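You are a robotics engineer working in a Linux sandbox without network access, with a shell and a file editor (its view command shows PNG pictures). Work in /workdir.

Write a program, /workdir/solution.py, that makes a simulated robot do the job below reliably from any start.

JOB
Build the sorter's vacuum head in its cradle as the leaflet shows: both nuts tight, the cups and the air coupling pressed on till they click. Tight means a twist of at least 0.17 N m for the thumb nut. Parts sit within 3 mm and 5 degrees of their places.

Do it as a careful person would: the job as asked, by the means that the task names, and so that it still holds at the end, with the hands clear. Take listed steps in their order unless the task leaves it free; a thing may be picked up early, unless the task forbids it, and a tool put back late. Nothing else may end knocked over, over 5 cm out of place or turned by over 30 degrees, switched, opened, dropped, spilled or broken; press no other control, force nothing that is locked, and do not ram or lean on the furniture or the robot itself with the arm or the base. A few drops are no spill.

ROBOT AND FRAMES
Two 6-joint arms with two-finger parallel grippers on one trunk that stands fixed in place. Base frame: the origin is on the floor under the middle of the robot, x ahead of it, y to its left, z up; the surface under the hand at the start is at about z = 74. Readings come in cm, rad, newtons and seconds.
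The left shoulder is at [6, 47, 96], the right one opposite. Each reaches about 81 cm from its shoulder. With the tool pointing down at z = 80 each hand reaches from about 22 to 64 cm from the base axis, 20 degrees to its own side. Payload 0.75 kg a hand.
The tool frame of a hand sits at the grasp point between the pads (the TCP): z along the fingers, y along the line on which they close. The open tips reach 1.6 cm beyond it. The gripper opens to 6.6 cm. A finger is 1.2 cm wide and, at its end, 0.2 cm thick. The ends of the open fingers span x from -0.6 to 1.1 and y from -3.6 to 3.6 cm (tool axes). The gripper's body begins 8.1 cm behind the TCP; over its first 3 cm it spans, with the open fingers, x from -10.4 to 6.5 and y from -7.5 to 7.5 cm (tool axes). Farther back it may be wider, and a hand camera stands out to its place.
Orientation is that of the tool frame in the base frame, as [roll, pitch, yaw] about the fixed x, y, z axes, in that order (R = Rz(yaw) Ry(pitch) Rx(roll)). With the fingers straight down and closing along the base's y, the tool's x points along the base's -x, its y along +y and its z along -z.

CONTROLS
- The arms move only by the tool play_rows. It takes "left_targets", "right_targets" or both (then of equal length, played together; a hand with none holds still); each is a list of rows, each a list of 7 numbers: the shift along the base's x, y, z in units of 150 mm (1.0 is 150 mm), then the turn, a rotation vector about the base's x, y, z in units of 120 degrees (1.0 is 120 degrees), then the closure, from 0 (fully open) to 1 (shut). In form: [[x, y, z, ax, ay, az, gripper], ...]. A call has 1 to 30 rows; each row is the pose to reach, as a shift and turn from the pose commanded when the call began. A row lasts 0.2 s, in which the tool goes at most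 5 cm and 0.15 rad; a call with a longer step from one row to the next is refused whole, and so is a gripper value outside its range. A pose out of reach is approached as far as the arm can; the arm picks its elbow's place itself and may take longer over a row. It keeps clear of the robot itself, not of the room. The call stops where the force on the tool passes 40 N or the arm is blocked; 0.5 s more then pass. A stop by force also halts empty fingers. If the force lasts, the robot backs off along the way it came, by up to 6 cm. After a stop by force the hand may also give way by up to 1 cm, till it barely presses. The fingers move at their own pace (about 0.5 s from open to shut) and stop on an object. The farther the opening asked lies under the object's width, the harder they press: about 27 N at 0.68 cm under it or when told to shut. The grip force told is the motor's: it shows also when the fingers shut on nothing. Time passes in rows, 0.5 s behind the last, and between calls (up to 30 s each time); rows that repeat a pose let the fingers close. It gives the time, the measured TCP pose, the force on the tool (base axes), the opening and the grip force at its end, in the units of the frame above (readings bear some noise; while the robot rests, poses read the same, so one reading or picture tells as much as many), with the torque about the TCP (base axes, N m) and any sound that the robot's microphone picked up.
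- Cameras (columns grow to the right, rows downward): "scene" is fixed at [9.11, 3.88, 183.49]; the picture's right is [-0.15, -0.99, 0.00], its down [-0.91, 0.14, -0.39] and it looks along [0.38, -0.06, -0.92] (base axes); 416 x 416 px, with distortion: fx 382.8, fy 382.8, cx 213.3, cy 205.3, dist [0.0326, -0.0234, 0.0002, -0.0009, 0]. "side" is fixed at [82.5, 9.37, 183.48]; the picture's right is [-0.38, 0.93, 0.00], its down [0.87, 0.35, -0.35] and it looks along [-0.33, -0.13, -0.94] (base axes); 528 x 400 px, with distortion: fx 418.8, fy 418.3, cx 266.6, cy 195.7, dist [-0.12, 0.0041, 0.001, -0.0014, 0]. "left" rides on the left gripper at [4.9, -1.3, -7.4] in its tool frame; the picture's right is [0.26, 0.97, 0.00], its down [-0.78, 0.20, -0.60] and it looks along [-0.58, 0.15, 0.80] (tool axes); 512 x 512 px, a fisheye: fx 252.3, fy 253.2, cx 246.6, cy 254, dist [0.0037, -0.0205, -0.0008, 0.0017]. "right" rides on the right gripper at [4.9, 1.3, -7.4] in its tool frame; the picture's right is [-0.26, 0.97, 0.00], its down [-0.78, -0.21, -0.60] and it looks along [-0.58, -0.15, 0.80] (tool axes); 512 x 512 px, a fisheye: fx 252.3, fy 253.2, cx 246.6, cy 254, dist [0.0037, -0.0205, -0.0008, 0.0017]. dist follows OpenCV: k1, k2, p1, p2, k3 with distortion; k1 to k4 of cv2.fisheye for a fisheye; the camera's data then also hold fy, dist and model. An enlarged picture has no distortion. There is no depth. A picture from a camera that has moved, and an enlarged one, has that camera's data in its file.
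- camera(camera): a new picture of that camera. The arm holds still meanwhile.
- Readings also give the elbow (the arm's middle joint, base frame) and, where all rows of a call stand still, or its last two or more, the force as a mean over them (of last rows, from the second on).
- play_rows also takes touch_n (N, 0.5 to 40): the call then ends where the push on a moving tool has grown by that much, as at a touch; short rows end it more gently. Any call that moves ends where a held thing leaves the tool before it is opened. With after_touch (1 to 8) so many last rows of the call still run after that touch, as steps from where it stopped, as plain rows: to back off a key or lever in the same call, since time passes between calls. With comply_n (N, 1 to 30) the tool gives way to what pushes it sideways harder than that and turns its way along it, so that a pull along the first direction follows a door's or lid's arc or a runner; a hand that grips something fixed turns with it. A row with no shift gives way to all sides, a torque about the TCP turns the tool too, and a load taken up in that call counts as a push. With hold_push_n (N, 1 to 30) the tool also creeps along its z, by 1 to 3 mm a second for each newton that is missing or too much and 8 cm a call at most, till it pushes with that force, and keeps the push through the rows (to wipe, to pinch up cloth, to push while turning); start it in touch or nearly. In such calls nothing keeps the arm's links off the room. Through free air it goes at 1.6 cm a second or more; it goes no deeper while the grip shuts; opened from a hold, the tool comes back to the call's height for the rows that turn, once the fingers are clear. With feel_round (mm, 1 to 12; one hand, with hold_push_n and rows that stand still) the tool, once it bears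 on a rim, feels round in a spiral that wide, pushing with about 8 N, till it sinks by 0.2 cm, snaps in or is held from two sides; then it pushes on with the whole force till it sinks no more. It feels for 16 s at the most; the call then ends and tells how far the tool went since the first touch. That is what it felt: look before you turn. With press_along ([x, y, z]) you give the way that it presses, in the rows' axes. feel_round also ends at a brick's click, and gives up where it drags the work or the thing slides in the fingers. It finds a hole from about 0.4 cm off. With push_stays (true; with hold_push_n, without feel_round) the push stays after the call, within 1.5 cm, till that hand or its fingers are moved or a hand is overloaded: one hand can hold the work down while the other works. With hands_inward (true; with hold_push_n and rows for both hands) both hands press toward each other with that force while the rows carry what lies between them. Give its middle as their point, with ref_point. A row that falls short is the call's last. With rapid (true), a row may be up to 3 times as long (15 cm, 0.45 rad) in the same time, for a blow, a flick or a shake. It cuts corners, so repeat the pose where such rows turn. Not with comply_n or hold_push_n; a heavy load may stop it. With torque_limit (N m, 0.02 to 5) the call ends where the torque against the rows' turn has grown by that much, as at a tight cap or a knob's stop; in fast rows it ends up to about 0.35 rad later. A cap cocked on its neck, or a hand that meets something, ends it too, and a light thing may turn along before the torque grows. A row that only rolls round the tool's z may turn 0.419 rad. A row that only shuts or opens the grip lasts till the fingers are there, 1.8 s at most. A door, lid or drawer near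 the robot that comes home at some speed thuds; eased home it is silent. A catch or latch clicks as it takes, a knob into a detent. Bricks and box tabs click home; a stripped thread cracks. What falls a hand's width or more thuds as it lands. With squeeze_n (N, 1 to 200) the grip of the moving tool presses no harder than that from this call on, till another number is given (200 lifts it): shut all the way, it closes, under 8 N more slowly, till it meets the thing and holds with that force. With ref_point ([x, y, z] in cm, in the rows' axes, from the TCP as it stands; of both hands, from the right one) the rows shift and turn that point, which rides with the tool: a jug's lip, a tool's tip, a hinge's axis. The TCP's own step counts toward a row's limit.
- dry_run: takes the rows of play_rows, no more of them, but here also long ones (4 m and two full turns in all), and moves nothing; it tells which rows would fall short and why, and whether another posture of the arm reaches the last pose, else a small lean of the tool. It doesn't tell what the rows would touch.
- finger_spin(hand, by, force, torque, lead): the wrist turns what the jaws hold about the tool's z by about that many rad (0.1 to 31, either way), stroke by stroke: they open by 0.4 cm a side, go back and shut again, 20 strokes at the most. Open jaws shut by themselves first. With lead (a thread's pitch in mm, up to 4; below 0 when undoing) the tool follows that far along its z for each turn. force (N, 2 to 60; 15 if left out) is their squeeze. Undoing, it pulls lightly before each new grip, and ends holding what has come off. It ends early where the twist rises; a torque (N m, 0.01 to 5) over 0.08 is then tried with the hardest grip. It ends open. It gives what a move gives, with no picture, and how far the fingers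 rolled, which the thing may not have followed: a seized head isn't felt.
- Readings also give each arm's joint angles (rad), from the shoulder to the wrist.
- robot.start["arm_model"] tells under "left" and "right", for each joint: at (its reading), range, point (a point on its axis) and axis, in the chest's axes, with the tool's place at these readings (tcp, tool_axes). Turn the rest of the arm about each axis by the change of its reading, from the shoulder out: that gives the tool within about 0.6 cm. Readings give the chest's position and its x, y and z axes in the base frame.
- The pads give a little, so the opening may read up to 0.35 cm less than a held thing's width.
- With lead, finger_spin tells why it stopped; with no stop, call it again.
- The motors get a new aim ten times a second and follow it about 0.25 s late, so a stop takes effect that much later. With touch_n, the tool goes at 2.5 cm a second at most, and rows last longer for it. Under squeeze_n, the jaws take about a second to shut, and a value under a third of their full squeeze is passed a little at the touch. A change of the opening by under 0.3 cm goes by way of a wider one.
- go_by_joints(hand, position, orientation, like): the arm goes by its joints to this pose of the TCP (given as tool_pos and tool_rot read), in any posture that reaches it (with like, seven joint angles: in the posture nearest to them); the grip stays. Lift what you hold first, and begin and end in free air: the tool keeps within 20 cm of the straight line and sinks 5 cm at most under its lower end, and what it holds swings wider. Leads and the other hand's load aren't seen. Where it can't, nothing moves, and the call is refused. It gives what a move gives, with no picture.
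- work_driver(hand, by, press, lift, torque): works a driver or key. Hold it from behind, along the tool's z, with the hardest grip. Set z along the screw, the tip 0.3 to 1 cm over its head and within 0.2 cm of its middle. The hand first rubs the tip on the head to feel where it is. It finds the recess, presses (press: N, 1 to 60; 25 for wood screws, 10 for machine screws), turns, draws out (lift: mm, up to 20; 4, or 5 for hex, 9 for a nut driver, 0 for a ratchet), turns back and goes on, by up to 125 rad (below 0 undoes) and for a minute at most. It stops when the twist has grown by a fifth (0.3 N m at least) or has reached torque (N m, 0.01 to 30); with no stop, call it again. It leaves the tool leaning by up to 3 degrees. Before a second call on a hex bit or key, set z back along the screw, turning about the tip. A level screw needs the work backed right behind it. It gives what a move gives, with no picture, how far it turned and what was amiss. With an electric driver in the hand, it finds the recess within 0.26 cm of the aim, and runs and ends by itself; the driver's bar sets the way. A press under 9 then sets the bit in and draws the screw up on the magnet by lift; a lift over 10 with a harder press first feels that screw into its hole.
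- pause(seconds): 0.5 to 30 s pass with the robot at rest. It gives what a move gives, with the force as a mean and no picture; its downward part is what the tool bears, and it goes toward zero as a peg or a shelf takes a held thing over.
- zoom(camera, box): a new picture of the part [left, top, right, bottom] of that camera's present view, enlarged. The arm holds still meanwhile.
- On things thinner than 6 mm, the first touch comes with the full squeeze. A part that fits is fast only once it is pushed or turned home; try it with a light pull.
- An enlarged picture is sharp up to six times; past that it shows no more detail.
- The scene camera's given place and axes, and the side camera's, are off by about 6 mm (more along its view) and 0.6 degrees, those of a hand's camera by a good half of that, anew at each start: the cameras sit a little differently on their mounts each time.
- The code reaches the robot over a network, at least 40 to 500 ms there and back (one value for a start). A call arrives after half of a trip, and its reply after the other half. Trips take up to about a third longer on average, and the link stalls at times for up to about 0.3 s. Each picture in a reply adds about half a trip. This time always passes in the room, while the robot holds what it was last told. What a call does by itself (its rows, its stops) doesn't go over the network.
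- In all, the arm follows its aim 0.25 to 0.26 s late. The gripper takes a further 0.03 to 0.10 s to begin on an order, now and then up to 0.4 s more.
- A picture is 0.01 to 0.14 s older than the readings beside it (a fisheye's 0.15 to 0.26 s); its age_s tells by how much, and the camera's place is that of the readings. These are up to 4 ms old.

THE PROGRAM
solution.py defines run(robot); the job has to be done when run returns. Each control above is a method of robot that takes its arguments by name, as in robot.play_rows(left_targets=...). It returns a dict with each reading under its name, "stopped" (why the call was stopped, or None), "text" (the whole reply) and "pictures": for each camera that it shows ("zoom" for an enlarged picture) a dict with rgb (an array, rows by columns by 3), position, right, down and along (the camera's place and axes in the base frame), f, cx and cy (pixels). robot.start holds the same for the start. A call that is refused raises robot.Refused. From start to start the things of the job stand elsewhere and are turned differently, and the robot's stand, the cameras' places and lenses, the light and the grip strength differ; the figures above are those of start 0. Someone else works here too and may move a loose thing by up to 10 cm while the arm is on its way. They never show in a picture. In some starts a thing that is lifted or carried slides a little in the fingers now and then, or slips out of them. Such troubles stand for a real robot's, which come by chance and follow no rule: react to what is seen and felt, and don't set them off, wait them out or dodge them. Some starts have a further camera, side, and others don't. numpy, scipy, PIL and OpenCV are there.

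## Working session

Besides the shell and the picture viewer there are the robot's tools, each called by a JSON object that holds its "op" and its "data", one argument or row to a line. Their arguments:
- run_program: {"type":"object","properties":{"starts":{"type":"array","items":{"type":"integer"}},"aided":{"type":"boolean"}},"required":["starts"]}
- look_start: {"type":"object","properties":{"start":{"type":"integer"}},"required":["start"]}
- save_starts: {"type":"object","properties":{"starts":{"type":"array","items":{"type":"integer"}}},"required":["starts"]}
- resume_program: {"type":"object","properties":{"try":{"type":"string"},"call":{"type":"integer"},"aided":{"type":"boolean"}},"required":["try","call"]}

Start 0 reads:
clock: 0.0
left_tool_pos: [35.12, 1.88, 95.46]
left_tool_rot: [3.126, -0.01, 3.136]
left_wrist_force: [-0.8, -0.8, 1.1]
left_moment: [-0.03, 0.03, -0.03]
left_width: 6.6
left_grip_force: 0.1
left_joint angles: [0.997, 0.709, 0.0, 0.843, 0.0, 1.607, 0.991]
left_elbow: [19.1, 26.81, 114.89]
right_tool_pos: [36.65, -31.53, 99.05]
right_tool_rot: [-3.135, -0.012, -3.14]
right_wrist_force: [-0.1, 0.1, 0.2]
right_moment: [-0.04, -0.05, -0.02]
right_width: 6.6
right_grip_force: 0.0
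right_joint angles: [0.468, -0.016, 0.0, 1.824, 0.0, 1.347, 0.464]
right_elbow: [10.89, -44.51, 126.08]
chest position: [-0.0, -0.01, 95.99]
chest axes: [[1.0, -0.0004, 0.0], [0.0004, 1.0, 0.0], [0.0, 0.0, 1.0]]
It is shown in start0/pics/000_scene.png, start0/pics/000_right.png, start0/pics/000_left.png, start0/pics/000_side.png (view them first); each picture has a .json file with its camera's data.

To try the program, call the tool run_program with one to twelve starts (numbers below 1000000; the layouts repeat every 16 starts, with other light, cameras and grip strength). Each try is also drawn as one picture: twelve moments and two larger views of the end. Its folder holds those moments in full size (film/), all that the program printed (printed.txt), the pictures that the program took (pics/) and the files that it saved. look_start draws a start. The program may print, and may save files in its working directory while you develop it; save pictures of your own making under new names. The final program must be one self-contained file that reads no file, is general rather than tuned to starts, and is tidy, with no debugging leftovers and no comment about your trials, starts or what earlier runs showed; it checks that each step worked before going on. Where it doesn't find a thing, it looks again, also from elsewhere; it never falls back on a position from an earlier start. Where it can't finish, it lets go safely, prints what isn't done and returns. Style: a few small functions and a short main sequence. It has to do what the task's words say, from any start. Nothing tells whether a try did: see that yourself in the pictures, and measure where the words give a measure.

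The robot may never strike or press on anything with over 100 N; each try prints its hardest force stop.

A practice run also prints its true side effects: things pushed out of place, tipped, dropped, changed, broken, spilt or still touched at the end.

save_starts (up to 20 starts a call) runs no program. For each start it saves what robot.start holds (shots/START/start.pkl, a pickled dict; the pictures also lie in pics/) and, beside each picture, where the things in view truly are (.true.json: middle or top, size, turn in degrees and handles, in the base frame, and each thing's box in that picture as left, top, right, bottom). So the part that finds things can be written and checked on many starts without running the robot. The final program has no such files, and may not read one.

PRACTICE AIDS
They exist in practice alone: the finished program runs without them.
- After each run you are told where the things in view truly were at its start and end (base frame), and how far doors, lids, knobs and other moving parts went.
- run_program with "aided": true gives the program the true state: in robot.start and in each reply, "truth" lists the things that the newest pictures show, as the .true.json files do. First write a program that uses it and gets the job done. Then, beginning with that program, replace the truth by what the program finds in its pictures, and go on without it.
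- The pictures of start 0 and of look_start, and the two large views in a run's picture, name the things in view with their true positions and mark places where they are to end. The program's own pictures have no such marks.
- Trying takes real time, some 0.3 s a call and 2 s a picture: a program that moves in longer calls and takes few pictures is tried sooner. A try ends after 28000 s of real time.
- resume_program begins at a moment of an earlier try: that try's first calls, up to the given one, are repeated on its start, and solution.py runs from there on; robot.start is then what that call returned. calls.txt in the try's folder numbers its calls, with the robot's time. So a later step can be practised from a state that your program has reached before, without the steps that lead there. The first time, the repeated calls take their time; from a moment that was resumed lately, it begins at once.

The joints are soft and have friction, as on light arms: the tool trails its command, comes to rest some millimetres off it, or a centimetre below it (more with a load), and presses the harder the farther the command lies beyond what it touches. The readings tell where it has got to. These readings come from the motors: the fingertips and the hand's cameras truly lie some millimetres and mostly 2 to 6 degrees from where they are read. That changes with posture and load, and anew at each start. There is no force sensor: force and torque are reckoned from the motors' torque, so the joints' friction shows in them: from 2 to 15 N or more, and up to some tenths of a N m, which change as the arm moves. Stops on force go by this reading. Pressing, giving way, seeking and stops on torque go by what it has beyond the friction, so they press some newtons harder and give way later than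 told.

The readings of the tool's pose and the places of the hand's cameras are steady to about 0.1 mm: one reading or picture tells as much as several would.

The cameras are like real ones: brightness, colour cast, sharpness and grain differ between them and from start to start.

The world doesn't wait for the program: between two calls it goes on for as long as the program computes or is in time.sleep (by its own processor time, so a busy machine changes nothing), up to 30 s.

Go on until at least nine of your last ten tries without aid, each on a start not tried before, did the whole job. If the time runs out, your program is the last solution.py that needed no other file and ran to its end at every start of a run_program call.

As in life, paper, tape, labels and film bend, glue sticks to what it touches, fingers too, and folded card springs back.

```bash
cd /workdir; ls -laR . | head -50; cat start0/pics/*.json; nproc; free -g
```

```text
.:
total 16
drwxr-xr-x  4 agent agent 4096 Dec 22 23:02 .
drwxr-xr-x 22 root  root  4096 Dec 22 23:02 ..
drwxr-xr-x  2 agent agent 4096 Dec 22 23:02 pics
drwxr-xr-x  3 agent agent 4096 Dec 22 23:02 start0

./pics:
total 8
drwxr-xr-x 2 agent agent 4096 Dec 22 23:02 .
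drwxr-xr-x 4 agent agent 4096 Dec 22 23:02 ..

./start0:
total 12
drwxr-xr-x 3 agent agent 4096 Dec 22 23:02 .
drwxr-xr-x 4 agent agent 4096 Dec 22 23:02 ..
drwxr-xr-x 2 agent agent 4096 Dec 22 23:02 pics

./start0/pics:
total 1176
drwxr-xr-x 2 agent agent   4096 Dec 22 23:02 .
drwxr-xr-x 3 agent agent   4096 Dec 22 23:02 ..
-rw-r--r-- 1 agent agent    271 Jan  1  1970 000_left.json
-rw-r--r-- 1 agent agent 283129 Jan  1  1970 000_left.png
-rw-r--r-- 1 agent agent    273 Jan  1  1970 000_right.json
-rw-r--r-- 1 agent agent 328559 Jan  1  1970 000_right.png
-rw-r--r-- 1 agent agent    274 Jan  1  1970 000_scene.json
-rw-r--r-- 1 agent agent 238741 Jan  1  1970 000_scene.png
-rw-r--r-- 1 agent agent    270 Jan  1  1970 000_side.json
-rw-r--r-- 1 agent agent 315492 Jan  1  1970 000_side.png
{"position": [30.34, 0.52, 102.81], "right": [-0.2506, 0.968, 0.0169], "down": [0.7831, 0.1924, 0.5915], "along": [0.5692, 0.1615, -0.8061], "f": 252.3, "cx": 246.6, "cy": 254.0, "fy": 253.2, "dist": [0.0037, -0.0205, -0.0008, 0.0017], "model": "fisheye", "age_s": 0.201}{"position": [31.87, -30.25, 106.5], "right": [0.2538, 0.9672, -0.0112], "down": [0.7839, -0.1988, 0.5882], "along": [0.5667, -0.158, -0.8086], "f": 252.3, "cx": 246.6, "cy": 254.0, "fy": 253.2, "dist": [0.0037, -0.0205, -0.0008, 0.0017], "model": "fisheye", "age_s": 0.19}{"position": [9.11, 3.88, 183.49], "right": [-0.1518, -0.9884, 0.0], "down": [-0.9108, 0.1399, -0.3883], "along": [0.3838, -0.0589, -0.9215], "f": 382.8, "cx": 213.3, "cy": 205.3, "fy": 382.8, "dist": [0.0326, -0.0234, 0.0002, -0.0009, 0], "model": "radial", "age_s": 0.114}{"position": [82.5, 9.37, 183.48], "right": [-0.3788, 0.9255, 0.0], "down": [0.8657, 0.3544, -0.3534], "along": [-0.3271, -0.1339, -0.9355], "f": 418.8, "cx": 266.6, "cy": 195.7, "fy":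 418.3, "dist": [-0.12, 0.0041, 0.001, -0.0014, 0], "model": "radial", "age_s": 0.066}2
               total        used        free      shared  buff/cache   available
Mem:               3           0           3           0           0           3
Swap:              0           0           0
```

View /workdir/start0/pics/000_scene.png

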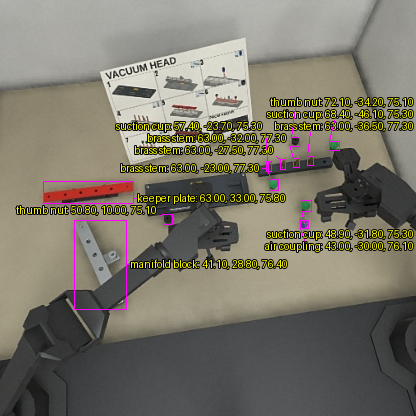

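View /workdir/start0/pics/000_right.png

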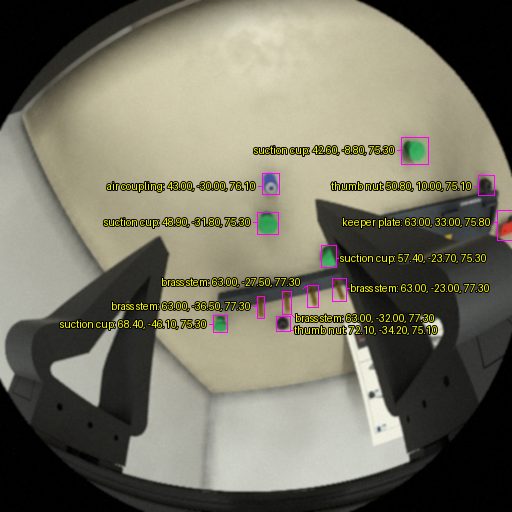

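View /workdir/start0/pics/000_left.png

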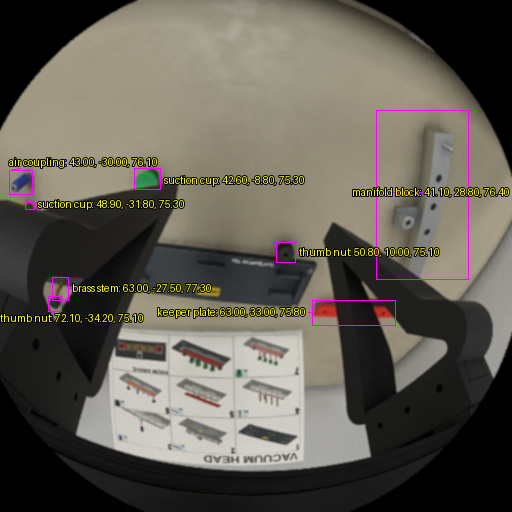

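View /workdir/start0/pics/000_side.png

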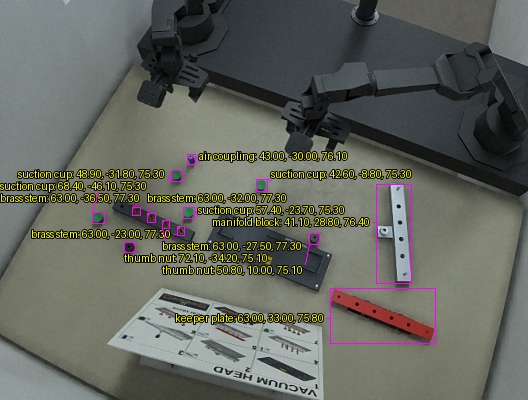

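```bash
cd /workdir; cat > solution.py <<'EOF'
import numpy as np, pickle
from PIL import Image
def run(robot):
    s = robot.start
    print({k:(v if k not in ('pictures',) else list(v)) for k,v in s.items()})
    def z(cam, box, name):
        r = robot.zoom(camera=cam, box=box)
        p = r['pictures']['zoom']
        print(name, p['rgb'].shape, {k:v for k,v in p.items() if k!='rgb'})
        Image.fromarray(p['rgb']).save(name+'.png')
    z('scene',[95,30,260,195],'leaf')
    z('scene',[100,70,180,150],'leaf1')
    z('scene',[170,50,250,130],'leaf2')
    z('scene',[105,105,185,185],'leaf3')
    z('scene',[175,95,255,175],'leaf4')
    z('scene',[140,130,260,250],'cradle')
    z('scene',[250,120,350,220],'rack')
    z('side',[210,200,330,320],'cradle2')
    z('side',[340,175,450,285],'man')
    z('side',[325,260,440,375],'keep')
    z('side',[85,150,205,270],'rack2')
    z('left',[100,320,310,480],'leafL')
EOF
```

```text
(no output)
```

{"op": "run_program", "data": {
  "starts": [0],
  "aided": true
}}

```text
start 0: the program ran to its end; ended at 5 s after 12 calls; force stops 0; side effects: none; picture: runs/001_start0/film.png
truly, at the start (base frame, cm): manifold block middle [41.1, 28.8, 76.4], turned -159.0 degrees; brass stem middle [63.0, -23.0, 77.3], turned -90.0 degrees; brass stem middle [63.0, -27.5, 77.3], turned -90.0 degrees; brass stem middle [63.0, -32.0, 77.3], turned -90.0 degrees; brass stem middle [63.0, -36.5, 77.3], turned -90.0 degrees; keeper plate middle [63.0, 33.0, 75.8], turned -90.0 degrees; suction cup middle [48.9, -31.8, 75.3], turned -180.0 degrees; suction cup middle [42.6, -8.8, 75.3], turned -57.0 degrees; suction cup middle [68.4, -46.1, 75.3], turned 12.0 degrees; suction cup middle [57.4, -23.7, 75.3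], turned 107.0 degrees; thumb nut middle [72.1, -34.2, 75.1], turned 6.0 degrees; thumb nut middle [50.8, 10.0, 75.1], turned 170.0 degrees; air coupling middle [43.0, -30.0, 76.1], turned 42.0 degrees
truly, at the end (base frame, cm): manifold block middle [41.1, 28.8, 76.4], turned -159.0 degrees; brass stem middle [63.0, -23.0, 77.3], turned -90.0 degrees; brass stem middle [63.0, -27.5, 77.3], turned -90.0 degrees; brass stem middle [63.0, -32.0, 77.3], turned -90.0 degrees; brass stem middle [63.0, -36.5, 77.3], turned -90.0 degrees; keeper plate middle [63.0, 33.0, 75.8], turned -90.0 degrees; suction cup middle [48.9, -31.8, 75.3], turned -180.0 degrees; suction cup middle [42.6, -8.8, 75.3], turned -57.0 degrees; suction cup middle [68.4, -46.1, 75.3], turned 12.0 degrees; suction cup middle [57.4, -23.7, 75.3], turned 107.0 degrees; thumb nut middle [72.1, -34.2, 75.1], turned 6.0 degrees; thumb nut middle [50.8, 10.0, 75.1], turned 170.0 degrees; air coupling middle [43.0, -30.0, 76.1], turned 42.0 degrees
,   3.88, 183.49]), 'right': array([-0.1518, -0.9884,  0.    ]), 'down': array([-0.9108,  0.1399, -0.3883]), 'along': array([ 0.3838, -0.0589, -0.9215]), 'f': 1992.1, 'cx': 224.9, 'cy': 805.7, 'age_s': 0.119}
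leaf3 (416, 416, 3) {'position': array([  9.11,   3.88, 183.49]), 'right': array([-0.1518, -0.9884,  0.    ]), 'down': array([-0.9108,  0.1399, -0.3883]), 'along': array([ 0.3838, -0.0589, -0.9215]), 'f': 1996.2, 'cx': 562.9, 'cy': 521.6, 'age_s': 0.108}
leaf4 (416, 416, 3) {'position': array([  9.11,   3.88, 183.49]), 'right': array([-0.1518, -0.9884,  0.    ]), 'down': array([-0.9108,  0.1399, -0.3883]), 'along': array([ 0.3838, -0.0589, -0.9215]), 'f': 1992.1, 'cx': 198.9, 'cy': 572.9, 'age_s': 0.12}
cradle (416, 416, 3) {'position': array([  9.11,   3.88, 183.49]), 'right': array([-0.1518, -0.9884,  0.    ]), 'down': array([-0.9108,  0.1399, -0.3883]), 'along': array([ 0.3838, -0.0589, -0.9215]), 'f': 1328.1, 'cx': 253.8, 'cy': 260.8, 'age_s': 0.099}
rack (416, 416, 3) {'position': array([  9.11,   3.88, 183.49]), 'right': array([-0.1518, -0.9884,  0.    ]), 'down': array([-0.9108,  0.1399, -0.3883]), 'along': array([ 0.3838, -0.0589, -0.9215]), 'f': 1594.3, 'cx': -152.4, 'cy': 354.6, 'age_s': 0.061}
cradle2 (399, 528, 3) {'position': array([ 82.5 ,   9.37, 183.48]), 'right': array([-0.3788,  0.9255,  0.    ]), 'down': array([ 0.8657,  0.3544, -0.3534]), 'along': array([-0.3271, -0.1339, -0.9355]), 'f': 1372.4, 'cx': 252.3, 'cy': -14.1, 'age_s': 0.078}
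man (399, 528, 3) {'position': array([ 82.5 ,   9.37, 183.48]), 'right': array([-0.3788,  0.9255,  0.    ]), 'down': array([ 0.8657,  0.3544, -0.3534]), 'along': array([-0.3271, -0.1339, -0.9355]), 'f': 1473.5, 'cx': -199.1, 'cy': 75.0, 'age_s': 0.12}
keep (399, 528, 3) {'position': array([ 82.5 ,   9.37, 183.48]), 'right': array([-0.3788,  0.9255,  0.    ]), 'down': array([ 0.8657,  0.3544, -0.3534]), 'along': array([-0.3271, -0.1339, -0.9355]), 'f': 1354.3, 'cx': -125.7, 'cy': -209.3, 'age_s': 0.102}
rack2 (399, 528, 3) {'position': array([ 82.5 ,   9.37, 183.48]), 'right': array([-0.3788,  0.9255,  0.    ]), 'down': array([ 0.8657,  0.3544, -0.3534]), 'along': array([-0.3271, -0.1339, -0.9355]), 'f': 1356.2, 'cx': 665.5, 'cy': 152.0, 'age_s': 0.084}
leafL (512, 512, 3) {'position': array([ 30.33,   0.55, 102.77]), 'right': array([-0.2509,  0.9679,  0.0177]), 'down': array([0.7832, 0.1922, 0.5914]), 'along': array([ 0.569 ,  0.1622, -0.8062]), 'f': 361.9, 'cx': 377.9, 'cy': -83.3, 'age_s': 0.182}
```

{"op": "save_starts", "data": {
  "starts": [0,1,2,3,4,5,6,7,8,9,10,11,12,13,14,15]
}}

```text
shots/0: start.pkl, pics/000_scene.true.json, pics/000_right.true.json, pics/000_left.true.json, pics/000_side.true.json
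shots/1: start.pkl, pics/000_scene.true.json, pics/000_right.true.json, pics/000_left.true.json, pics/000_side.true.json
shots/2: start.pkl, pics/000_scene.true.json, pics/000_right.true.json, pics/000_left.true.json, pics/000_side.true.json
shots/3: start.pkl, pics/000_scene.true.json, pics/000_right.true.json, pics/000_left.true.json, pics/000_side.true.json
shots/4: start.pkl, pics/000_scene.true.json, pics/000_right.true.json, pics/000_left.true.json, pics/000_side.true.json
shots/5: start.pkl, pics/000_scene.true.json, pics/000_right.true.json, pics/000_left.true.json, pics/000_side.true.json
shots/6: start.pkl, pics/000_scene.true.json, pics/000_right.true.json, pics/000_left.true.json, pics/000_side.true.json
shots/7: start.pkl, pics/000_scene.true.json, pics/000_right.true.json, pics/000_left.true.json, pics/000_side.true.json
shots/8: start.pkl, pics/000_scene.true.json, pics/000_right.true.json, pics/000_left.true.json, pics/000_side.true.json
shots/9: start.pkl, pics/000_scene.true.json, pics/000_right.true.json, pics/000_left.true.json, pics/000_side.true.json
shots/10: start.pkl, pics/000_scene.true.json, pics/000_right.true.json, pics/000_left.true.json, pics/000_side.true.json
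shots/11: start.pkl, pics/000_scene.true.json, pics/000_right.true.json, pics/000_left.true.json, pics/000_side.true.json
shots/12: start.pkl, pics/000_scene.true.json, pics/000_right.true.json, pics/000_left.true.json, pics/000_side.true.json
shots/13: start.pkl, pics/000_scene.true.json, pics/000_right.true.json, pics/000_left.true.json, pics/000_side.true.json
shots/14: start.pkl, pics/000_scene.true.json, pics/000_right.true.json, pics/000_left.true.json, pics/000_side.true.json
shots/15: start.pkl, pics/000_scene.true.json, pics/000_right.true.json, pics/000_left.true.json, pics/000_side.true.json
```

```bash
cd /workdir; ls -R runs/001_start0; head -c 9000 runs/001_start0/printed.txt; cat runs/001_start0/calls.txt; echo; cat shots/0/pics/000_side.true.json
```

```text
runs/001_start0:
calls.txt
cradle.png
cradle2.png
film
film.png
keep.png
leaf.png
leaf1.png
leaf2.png
leaf3.png
leaf4.png
leafL.png
man.png
pics
printed.txt
rack.png
rack2.png
solution.py

runs/001_start0/film:
00_0s.png
01_0s.png
02_0s.png
03_0s.png
04_0s.png
05_0s.png
06_5s.png
07_5s.png
08_5s.png
09_5s.png
10_5s.png
11_5s.png

runs/001_start0/pics:
000_left.json
000_left.png
000_right.json
000_right.png
000_scene.json
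000_scene.png
000_side.json
000_side.png
001_zoom.json
001_zoom.png
002_zoom.json
002_zoom.png
003_zoom.json
003_zoom.png
004_zoom.json
004_zoom.png
005_zoom.json
005_zoom.png
006_zoom.json
006_zoom.png
007_zoom.json
007_zoom.png
008_zoom.json
008_zoom.png
009_zoom.json
009_zoom.png
010_zoom.json
010_zoom.png
011_zoom.json
011_zoom.png
012_zoom.json
012_zoom.png
{'stopped': None, 'text': 'clock: 0.0\nleft_tool_pos: [35.12, 1.88, 95.46]\nleft_tool_rot: [3.126, -0.01, 3.136]\nleft_wrist_force: [-0.8, -0.8, 1.1]\nleft_moment: [-0.03, 0.03, -0.03]\nleft_width: 6.6\nleft_grip_force: 0.1\nleft_joint angles: [0.997, 0.709, 0.0, 0.843, 0.0, 1.607, 0.991]\nleft_elbow: [19.1, 26.81, 114.89]\nright_tool_pos: [36.65, -31.53, 99.05]\nright_tool_rot: [-3.135, -0.012, -3.14]\nright_wrist_force: [-0.1, 0.1, 0.2]\nright_moment: [-0.04, -0.05, -0.02]\nright_width: 6.6\nright_grip_force: 0.0\nright_joint angles: [0.468, -0.016, 0.0, 1.824, 0.0, 1.347, 0.464]\nright_elbow: [10.89, -44.51, 126.08]\nchest position: [-0.0, -0.01, 95.99]\nchest axes: [[1.0, -0.0004, 0.0], [0.0004, 1.0, 0.0], [0.0, 0.0, 1.0]]', 'clock': 0.0, 'left_tool_pos': [35.12, 1.88, 95.46], 'left_tool_rot': [3.126, -0.01, 3.136], 'left_wrist_force': [-0.8, -0.8, 1.1], 'left_moment': [-0.03, 0.03, -0.03], 'left_width': 6.6, 'left_grip_force': 0.1, 'left_joint angles': [0.997, 0.709, 0.0, 0.843, 0.0, 1.607, 0.991], 'left_elbow': [19.1, 26.81, 114.89], 'right_tool_pos': [36.65, -31.53, 99.05], 'right_tool_rot': [-3.135, -0.012, -3.14], 'right_wrist_force': [-0.1, 0.1, 0.2], 'right_moment': [-0.04, -0.05, -0.02], 'right_width': 6.6, 'right_grip_force': 0.0, 'right_joint angles': [0.468, -0.016, 0.0, 1.824, 0.0, 1.347, 0.464], 'right_elbow': [10.89, -44.51, 126.08], 'chest position': [-0.0, -0.01, 95.99], 'chest axes': [[1.0, -0.0004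, 0.0], [0.0004, 1.0, 0.0], [0.0, 0.0, 1.0]], 'truth': [{'name': 'manifold block', 'centre': [41.1, 28.8, 76.4], 'size': [27.0, 7.6, 4.8], 'yaw': -159.0, 'tilt': 0, 'foot_top_z': [74.0, 78.8]}, {'name': 'brass stem', 'centre': [63.0, -23.0, 77.3], 'size': [1.2, 1.2, 5.8], 'yaw': -90.0, 'tilt': 0, 'foot_top_z': [74.4, 80.2]}, {'name': 'brass stem', 'centre': [63.0, -27.5, 77.3], 'size': [1.2, 1.2, 5.8], 'yaw': -90.0, 'tilt': 0, 'foot_top_z': [74.4, 80.2]}, {'name': 'brass stem', 'centre': [63.0, -32.0, 77.3], 'size': [1.2, 1.2, 5.8], 'yaw': -90.0, 'tilt': 0, 'foot_top_z': [74.4, 80.2]}, {'name': 'brass stem', 'centre': [63.0, -36.5, 77.3], 'size': [1.2, 1.2, 5.8], 'yaw': -90.0, 'tilt': 0, 'foot_top_z': [74.4, 80.2]}, {'name': 'keeper plate', 'centre': [63.0, 33.0, 75.8], 'size': [27.0, 3.0, 0.5], 'yaw': -90.0, 'tilt': 0, 'foot_top_z': [75.6, 76.1]}, {'name': 'suction cup', 'centre': [48.9, -31.8, 75.3], 'size': [2.9, 2.9, 2.6], 'yaw': -180.0, 'tilt': 0, 'foot_top_z': [74.0, 76.6]}, {'name': 'suction cup', 'centre': [42.6, -8.8, 75.3], 'size': [2.9, 2.9, 2.6], 'yaw': -57.0, 'tilt': 0, 'foot_top_z': [74.0, 76.6]}, {'name': 'suction cup', 'centre': [68.4, -46.1, 75.3], 'size': [2.9, 2.9, 2.6], 'yaw': 12.0, 'tilt': 0, 'foot_top_z': [74.0, 76.6]}, {'name': 'suction cup', 'centre': [57.4, -23.7, 75.3], 'size': [2.9, 2.9, 2.6], 'yaw': 107.0, 'tilt': 0, 'foot_top_z': [74.0, 76.6]}, {'name': 'thumb nut', 'centre': [72.1, -34.2, 75.1], 'size': [2.5, 2.5, 2.2], 'yaw': 6.0, 'tilt': 0, 'foot_top_z': [74.0, 76.2]}, {'name': 'thumb nut', 'centre': [50.8, 10.0, 75.1], 'size': [2.5, 2.5, 2.2], 'yaw': 170.0, 'tilt': 0, 'foot_top_z': [74.0, 76.2]}, {'name': 'air coupling', 'centre': [43.0, -30.0, 76.1], 'size': [1.8, 1.8, 4.3], 'yaw': 42.0, 'tilt': 0, 'foot_top_z': [74.0, 78.3]}], 'pictures':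 ['scene', 'right', 'left', 'side'], 'arm_model': {'left': {'at': [0.99728, 0.70913, 0.0, 0.84317, 0.00017, 1.60797, 0.99082], 'range': [[-3.05433, 3.05433], [-1.81514, 1.22173], [0.0, 0.0], [0.03491, 3.10669], [-3.05433, 3.05433], [-1.8326, 2.19911], [-3.05433, 3.05433]], 'point': [[6.0, 47.0, -4.8], [6.0, 47.0, 0.0], [6.0, 47.0, 0.0], [19.05, 26.79, 18.89], [29.9, 10.0, 19.26], [35.32, 1.6, 19.44], [35.22, 1.76, 8.97]], 'axis': [[0.0, 0.0, -1.0], [0.84, 0.5425, 0.0], [0.0, 0.0, 0.0], [0.84, 0.5425, 0.0], [-0.5424, 0.8399, -0.0184], [0.84, 0.5425, -0.0002], [0.0104, -0.0156, 0.9998]], 'slides': [False, False, False, False, False, False, False], 'tcp': [35.12, 1.91, -0.53], 'tool_axes': [[-0.9999, 0.0057, 0.0097], [0.0058, 0.9999, 0.0156], [-0.0096, 0.0156, -0.9998]]}, 'right': {'at': [0.46775, -0.01588, 0.0, 1.82404, -0.00052, 1.34757, 0.46496], 'range': [[-3.05433, 3.05433], [-1.81514, 1.22173], [0.0, 0.0], [0.03491, 3.10669], [-3.05433, 3.05433], [-1.8326, 2.19911], [-3.05433, 3.05433]], 'point': [[6.0, -47.0, -4.8], [6.0, -47.0, 0.0], [6.0, -47.0, 0.0], [10.89, -44.53, 30.09], [28.24, -35.76, 25.38], [36.92, -31.38, 23.03], [36.78, -31.45, 12.56]], 'axis': [[0.0, 0.0, 1.0], [-0.4509, 0.8926, 0.0], [0.0, 0.0, 0.0], [-0.4509, 0.8926, 0.0], [0.8675, 0.4383, -0.2353], [-0.451, 0.8925, -0.0005], [-0.0126, -0.0069, -0.9999]], 'slides': [False, False, False, False, False, False, False], 'tcp': [36.67, -31.52, 3.06], 'tool_axes': [[-0.9999, -0.0022, 0.0118], [-0.0023, 1.0, -0.0069], [-0.0118, -0.0069, -0.9999]]}}}
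leaf (416, 416, 3) {'position': array([  9.11,   3.88, 183.49]), 'right': array([-0.1518, -0.9884,  0.    ]), 'down': array([-0.9108,  0.1399, -0.3883]), 'along': array([ 0.3838, -0.0589, -0.9215]), 'f': 967.8, 'cx': 297.9, 'cy': 441.3, 'age_s': 0.084}
leaf1 (416, 416, 3) {'position': array([  9.11,   3.88, 183.49]), 'right': array([-0.1518, -0.9884,  0.    ]), 'down': array([-0.9108,  0.1399, -0.3883]), 'along': array([ 0.3838, -0.0589, -0.9215]), 'f': 1998.2, 'cx': 588.7, 'cy': 703.5, 'age_s': 0.073}
leaf2 (416, 416, 3) {'position': array([  9.11,   3.88, 183.49]), 'right': array([-0.1518, -0.9884,  0.    ]), 'down': array([-0.9108,  0.1399, -0.3883]), 'along': array([ 0.3838, -0.0589, -0.9215]), 'f': 1992.1, 'cx': 224.9, 'cy': 805.7, 'age_s': 0.119}
leaf3 (416, 416, 3) {'position': array([  9.11,   3.88, 183.49]), 'right': array([-0.1518, -0.9884,  0.    ]), 'down': array([-0.9108,  0.1399, -0.3883]), 'along': array([ 0.3838, -0.0589, -0.9215]), 'f': 1996.2, 'cx': 562.9, 'cy': 521.6, 'age_s': 0.108}
leaf4 (416, 416, 3) {'position': array([  9.11,   3.88, 183.49]), 'right': array([-0.1518, -0.9884,  0.    ]), 'down': array([-0.9108,  0.1399, -0.3883]), 'along': array([ 0.3838, -0.0589, -0.9215]), 'f': 1992.1, 'cx': 198.9, 'cy': 572.9, 'age_s': 0.12}
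cradle (416, 416, 3) {'position': array([  9.11,   3.88, 183.49]), 'right': array([-0.1518, -0.9884,  0.    ]), 'down': array([-0.9108,  0.1399, -0.3883]), 'along': array([ 0.3838, -0.0589, -0.9215]), 'f': 1328.1, 'cx': 253.8, 'cy': 260.8, 'age_s': 0.099}
rack (416, 416, 3) {'position': array([  9.11,   3.88, 183.49]), 'right': array([-0.1518, -0.9884,  0.    ]), 'down': array([-0.9108,  0.1399, -0.3883]), 'along': array([ 0.3838, -0.0589, -0.9215]), 'f': 1594.3, 'cx': -152.4, 'cy': 354.6, 'age_s': 0.061}
cradle2 (399, 528, 3) {'position': array([ 82.5 ,   9.37, 183.48]), 'right': array([-0.3788,  0.9255,  0.    ]), 'down': array([ 0.8657,  0.3544, -0.3534]), 'along': array([-0.3271, -0.1339, -0.9355]), 'f': 1372.4, 'cx': 252.3, 'cy': -14.1, 'age_s': 0.078}
man (399, 528, 3) {'position': array([ 82.5 ,   9.37, 183.48]), 'right': array([-0.3788,  0.9255,  0.    ]), 'down': array([ 0.8657,  0.3544, -0.3534]), 'along': array([-0.3271, -0.1339, -0.9355]), 'f': 1473.5, 'cx': -199.1, 'cy': 75.0, 'age_s': 0.12}
keep (399, 528, 3) {'position': array([ 82.5 ,   9.37, 183.48]), 'right': array([-0.3788,  0.9255,  0.    ]), 'down': array([ 0.8657,  0.3544, -0.3534]), 'along': array([-0.3271, -0.1339, -0.9355]), 'f': 1354.3, 'cx': -125.7, 'cy': -209.3, 'age_s': 0.102}
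rack2 (399, 528, 3) {'position': array([ 82.5 ,   9.37, 183.48]), 'right': array([-0.3788,  0.9255,  0.    ]), 'down': array([ 0.8657,  0.3544, -0.3534]), 'along': array([-0.3271, -0.1339, -0.9355]), 'f': 1356.2, 'cx': 665.5, 'cy': 152.0, 'age_s': 0.084}
leafL (512, 512, 3) {'position': array([ 30.33,   0.55, 102.77]), 'right': array([-0.2509,  0.9679,  0.0177]), 'down': array([0.7832, 0.1922, 0.5914]), 'along': array([ 0.569 ,  0.1622, -0.8062]), 'f': 361.9, 'cx': 377.9, 'cy': -83.3, 'age_s': 0.182}
1 0.2 s zoom
2 0.6 s zoom
3 0.9 s zoom
4 1.3 s zoom
5 1.8 s zoom
6 2.2 s zoom
7 2.6 s zoom
8 3.0 s zoom
9 3.5 s zoom
10 4.0 s zoom
11 4.4 s zoom
12 4.9 s zoom

{"time_s": 0.0, "things": [{"name": "manifold block", "centre": [41.1, 28.8, 76.4], "size": [27.0, 7.6, 4.8], "yaw": -159.0, "tilt": 0, "foot_top_z": [74.0, 78.8], "box": [376, 184, 411, 283]}, {"name": "brass stem", "centre": [63.0, -23.0, 77.3], "size": [1.2, 1.2, 5.8], "yaw": -90.0, "tilt": 0, "foot_top_z": [74.4, 80.2], "box": [177, 226, 184, 235]}, {"name": "brass stem", "centre": [63.0, -27.5, 77.3], "size": [1.2, 1.2, 5.8], "yaw": -90.0, "tilt": 0, "foot_top_z": [74.4, 80.2], "box": [162, 220, 169, 228]}, {"name": "brass stem", "centre": [63.0, -32.0, 77.3], "size": [1.2, 1.2, 5.8], "yaw": -90.0, "tilt": 0, "foot_top_z": [74.4, 80.2], "box": [147, 213, 155, 222]}, {"name": "brass stem", "centre": [63.0, -36.5, 77.3], "size": [1.2, 1.2, 5.8], "yaw": -90.0, "tilt": 0, "foot_top_z": [74.4, 80.2], "box": [132, 207, 140, 215]}, {"name": "keeper plate", "centre": [63.0, 33.0, 75.8], "size": [27.0, 3.0, 0.5], "yaw": -90.0, "tilt": 0, "foot_top_z": [75.6, 76.1], "box": [330, 288, 435, 343]}, {"name": "suction cup", "centre": [48.9, -31.8, 75.3], "size": [2.9, 2.9, 2.6], "yaw": -180.0, "tilt": 0, "foot_top_z": [74.0, 76.6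], "box": [171, 170, 182, 181]}, {"name": "suction cup", "centre": [42.6, -8.8, 75.3], "size": [2.9, 2.9, 2.6], "yaw": -57.0, "tilt": 0, "foot_top_z": [74.0, 76.6], "box": [256, 179, 267, 191]}, {"name": "suction cup", "centre": [68.4, -46.1, 75.3], "size": [2.9, 2.9, 2.6], "yaw": 12.0, "tilt": 0, "foot_top_z": [74.0, 76.6], "box": [92, 212, 104, 223]}, {"name": "suction cup", "centre": [57.4, -23.7, 75.3], "size": [2.9, 2.9, 2.6], "yaw": 107.0, "tilt": 0, "foot_top_z": [74.0, 76.6], "box": [183, 207, 194, 218]}, {"name": "thumb nut", "centre": [72.1, -34.2, 75.1], "size": [2.5, 2.5, 2.2], "yaw": 6.0, "tilt": 0, "foot_top_z": [74.0, 76.2], "box": [124, 242, 135, 252]}, {"name": "thumb nut", "centre": [50.8, 10.0, 75.1], "size": [2.5, 2.5, 2.2], "yaw": 170.0, "tilt": 0, "foot_top_z": [74.0, 76.2], "box": [309, 233, 319, 244]}, {"name": "air coupling", "centre": [43.0, -30.0, 76.1], "size": [1.8, 1.8, 4.3], "yaw": 42.0, "tilt": 0, "foot_top_z": [74.0, 78.3], "box": [187, 154, 195, 164]}]}
```

```bash
cd /workdir; cat > mont.py <<'EOF'
import sys
from PIL import Image
def mont(files, out, cols=2, size=None):
    ims=[Image.open(f).convert('RGB') for f in files]
    if size: ims=[i.resize((size,int(i.height*size/i.width)),Image.LANCZOS) for i in ims]
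    w=max(i.width for i in ims); h=max(i.height for i in ims)
    rows=(len(ims)+cols-1)//cols
    M=Image.new('RGB',(w*cols,h*rows))
    for k,i in enumerate(ims): M.paste(i,((k%cols)*w,(k//cols)*h))
    M.save(out)
if __name__=='__main__':
    mont(sys.argv[4:], sys.argv[1], int(sys.argv[2]), int(sys.argv[3]) or None)
EOF
R=runs/001_start0; python3 mont.py pics/a.png 2 700 $R/leaf1.png $R/leaf2.png $R/leaf3.png $R/leaf4.png; python3 mont.py pics/b.png 3 520 $R/cradle.png $R/rack.png $R/leaf.png $R/cradle2.png $R/man.png $R/keep.png $R/rack2.png $R/leafL.png
```

```text
(no output)
```

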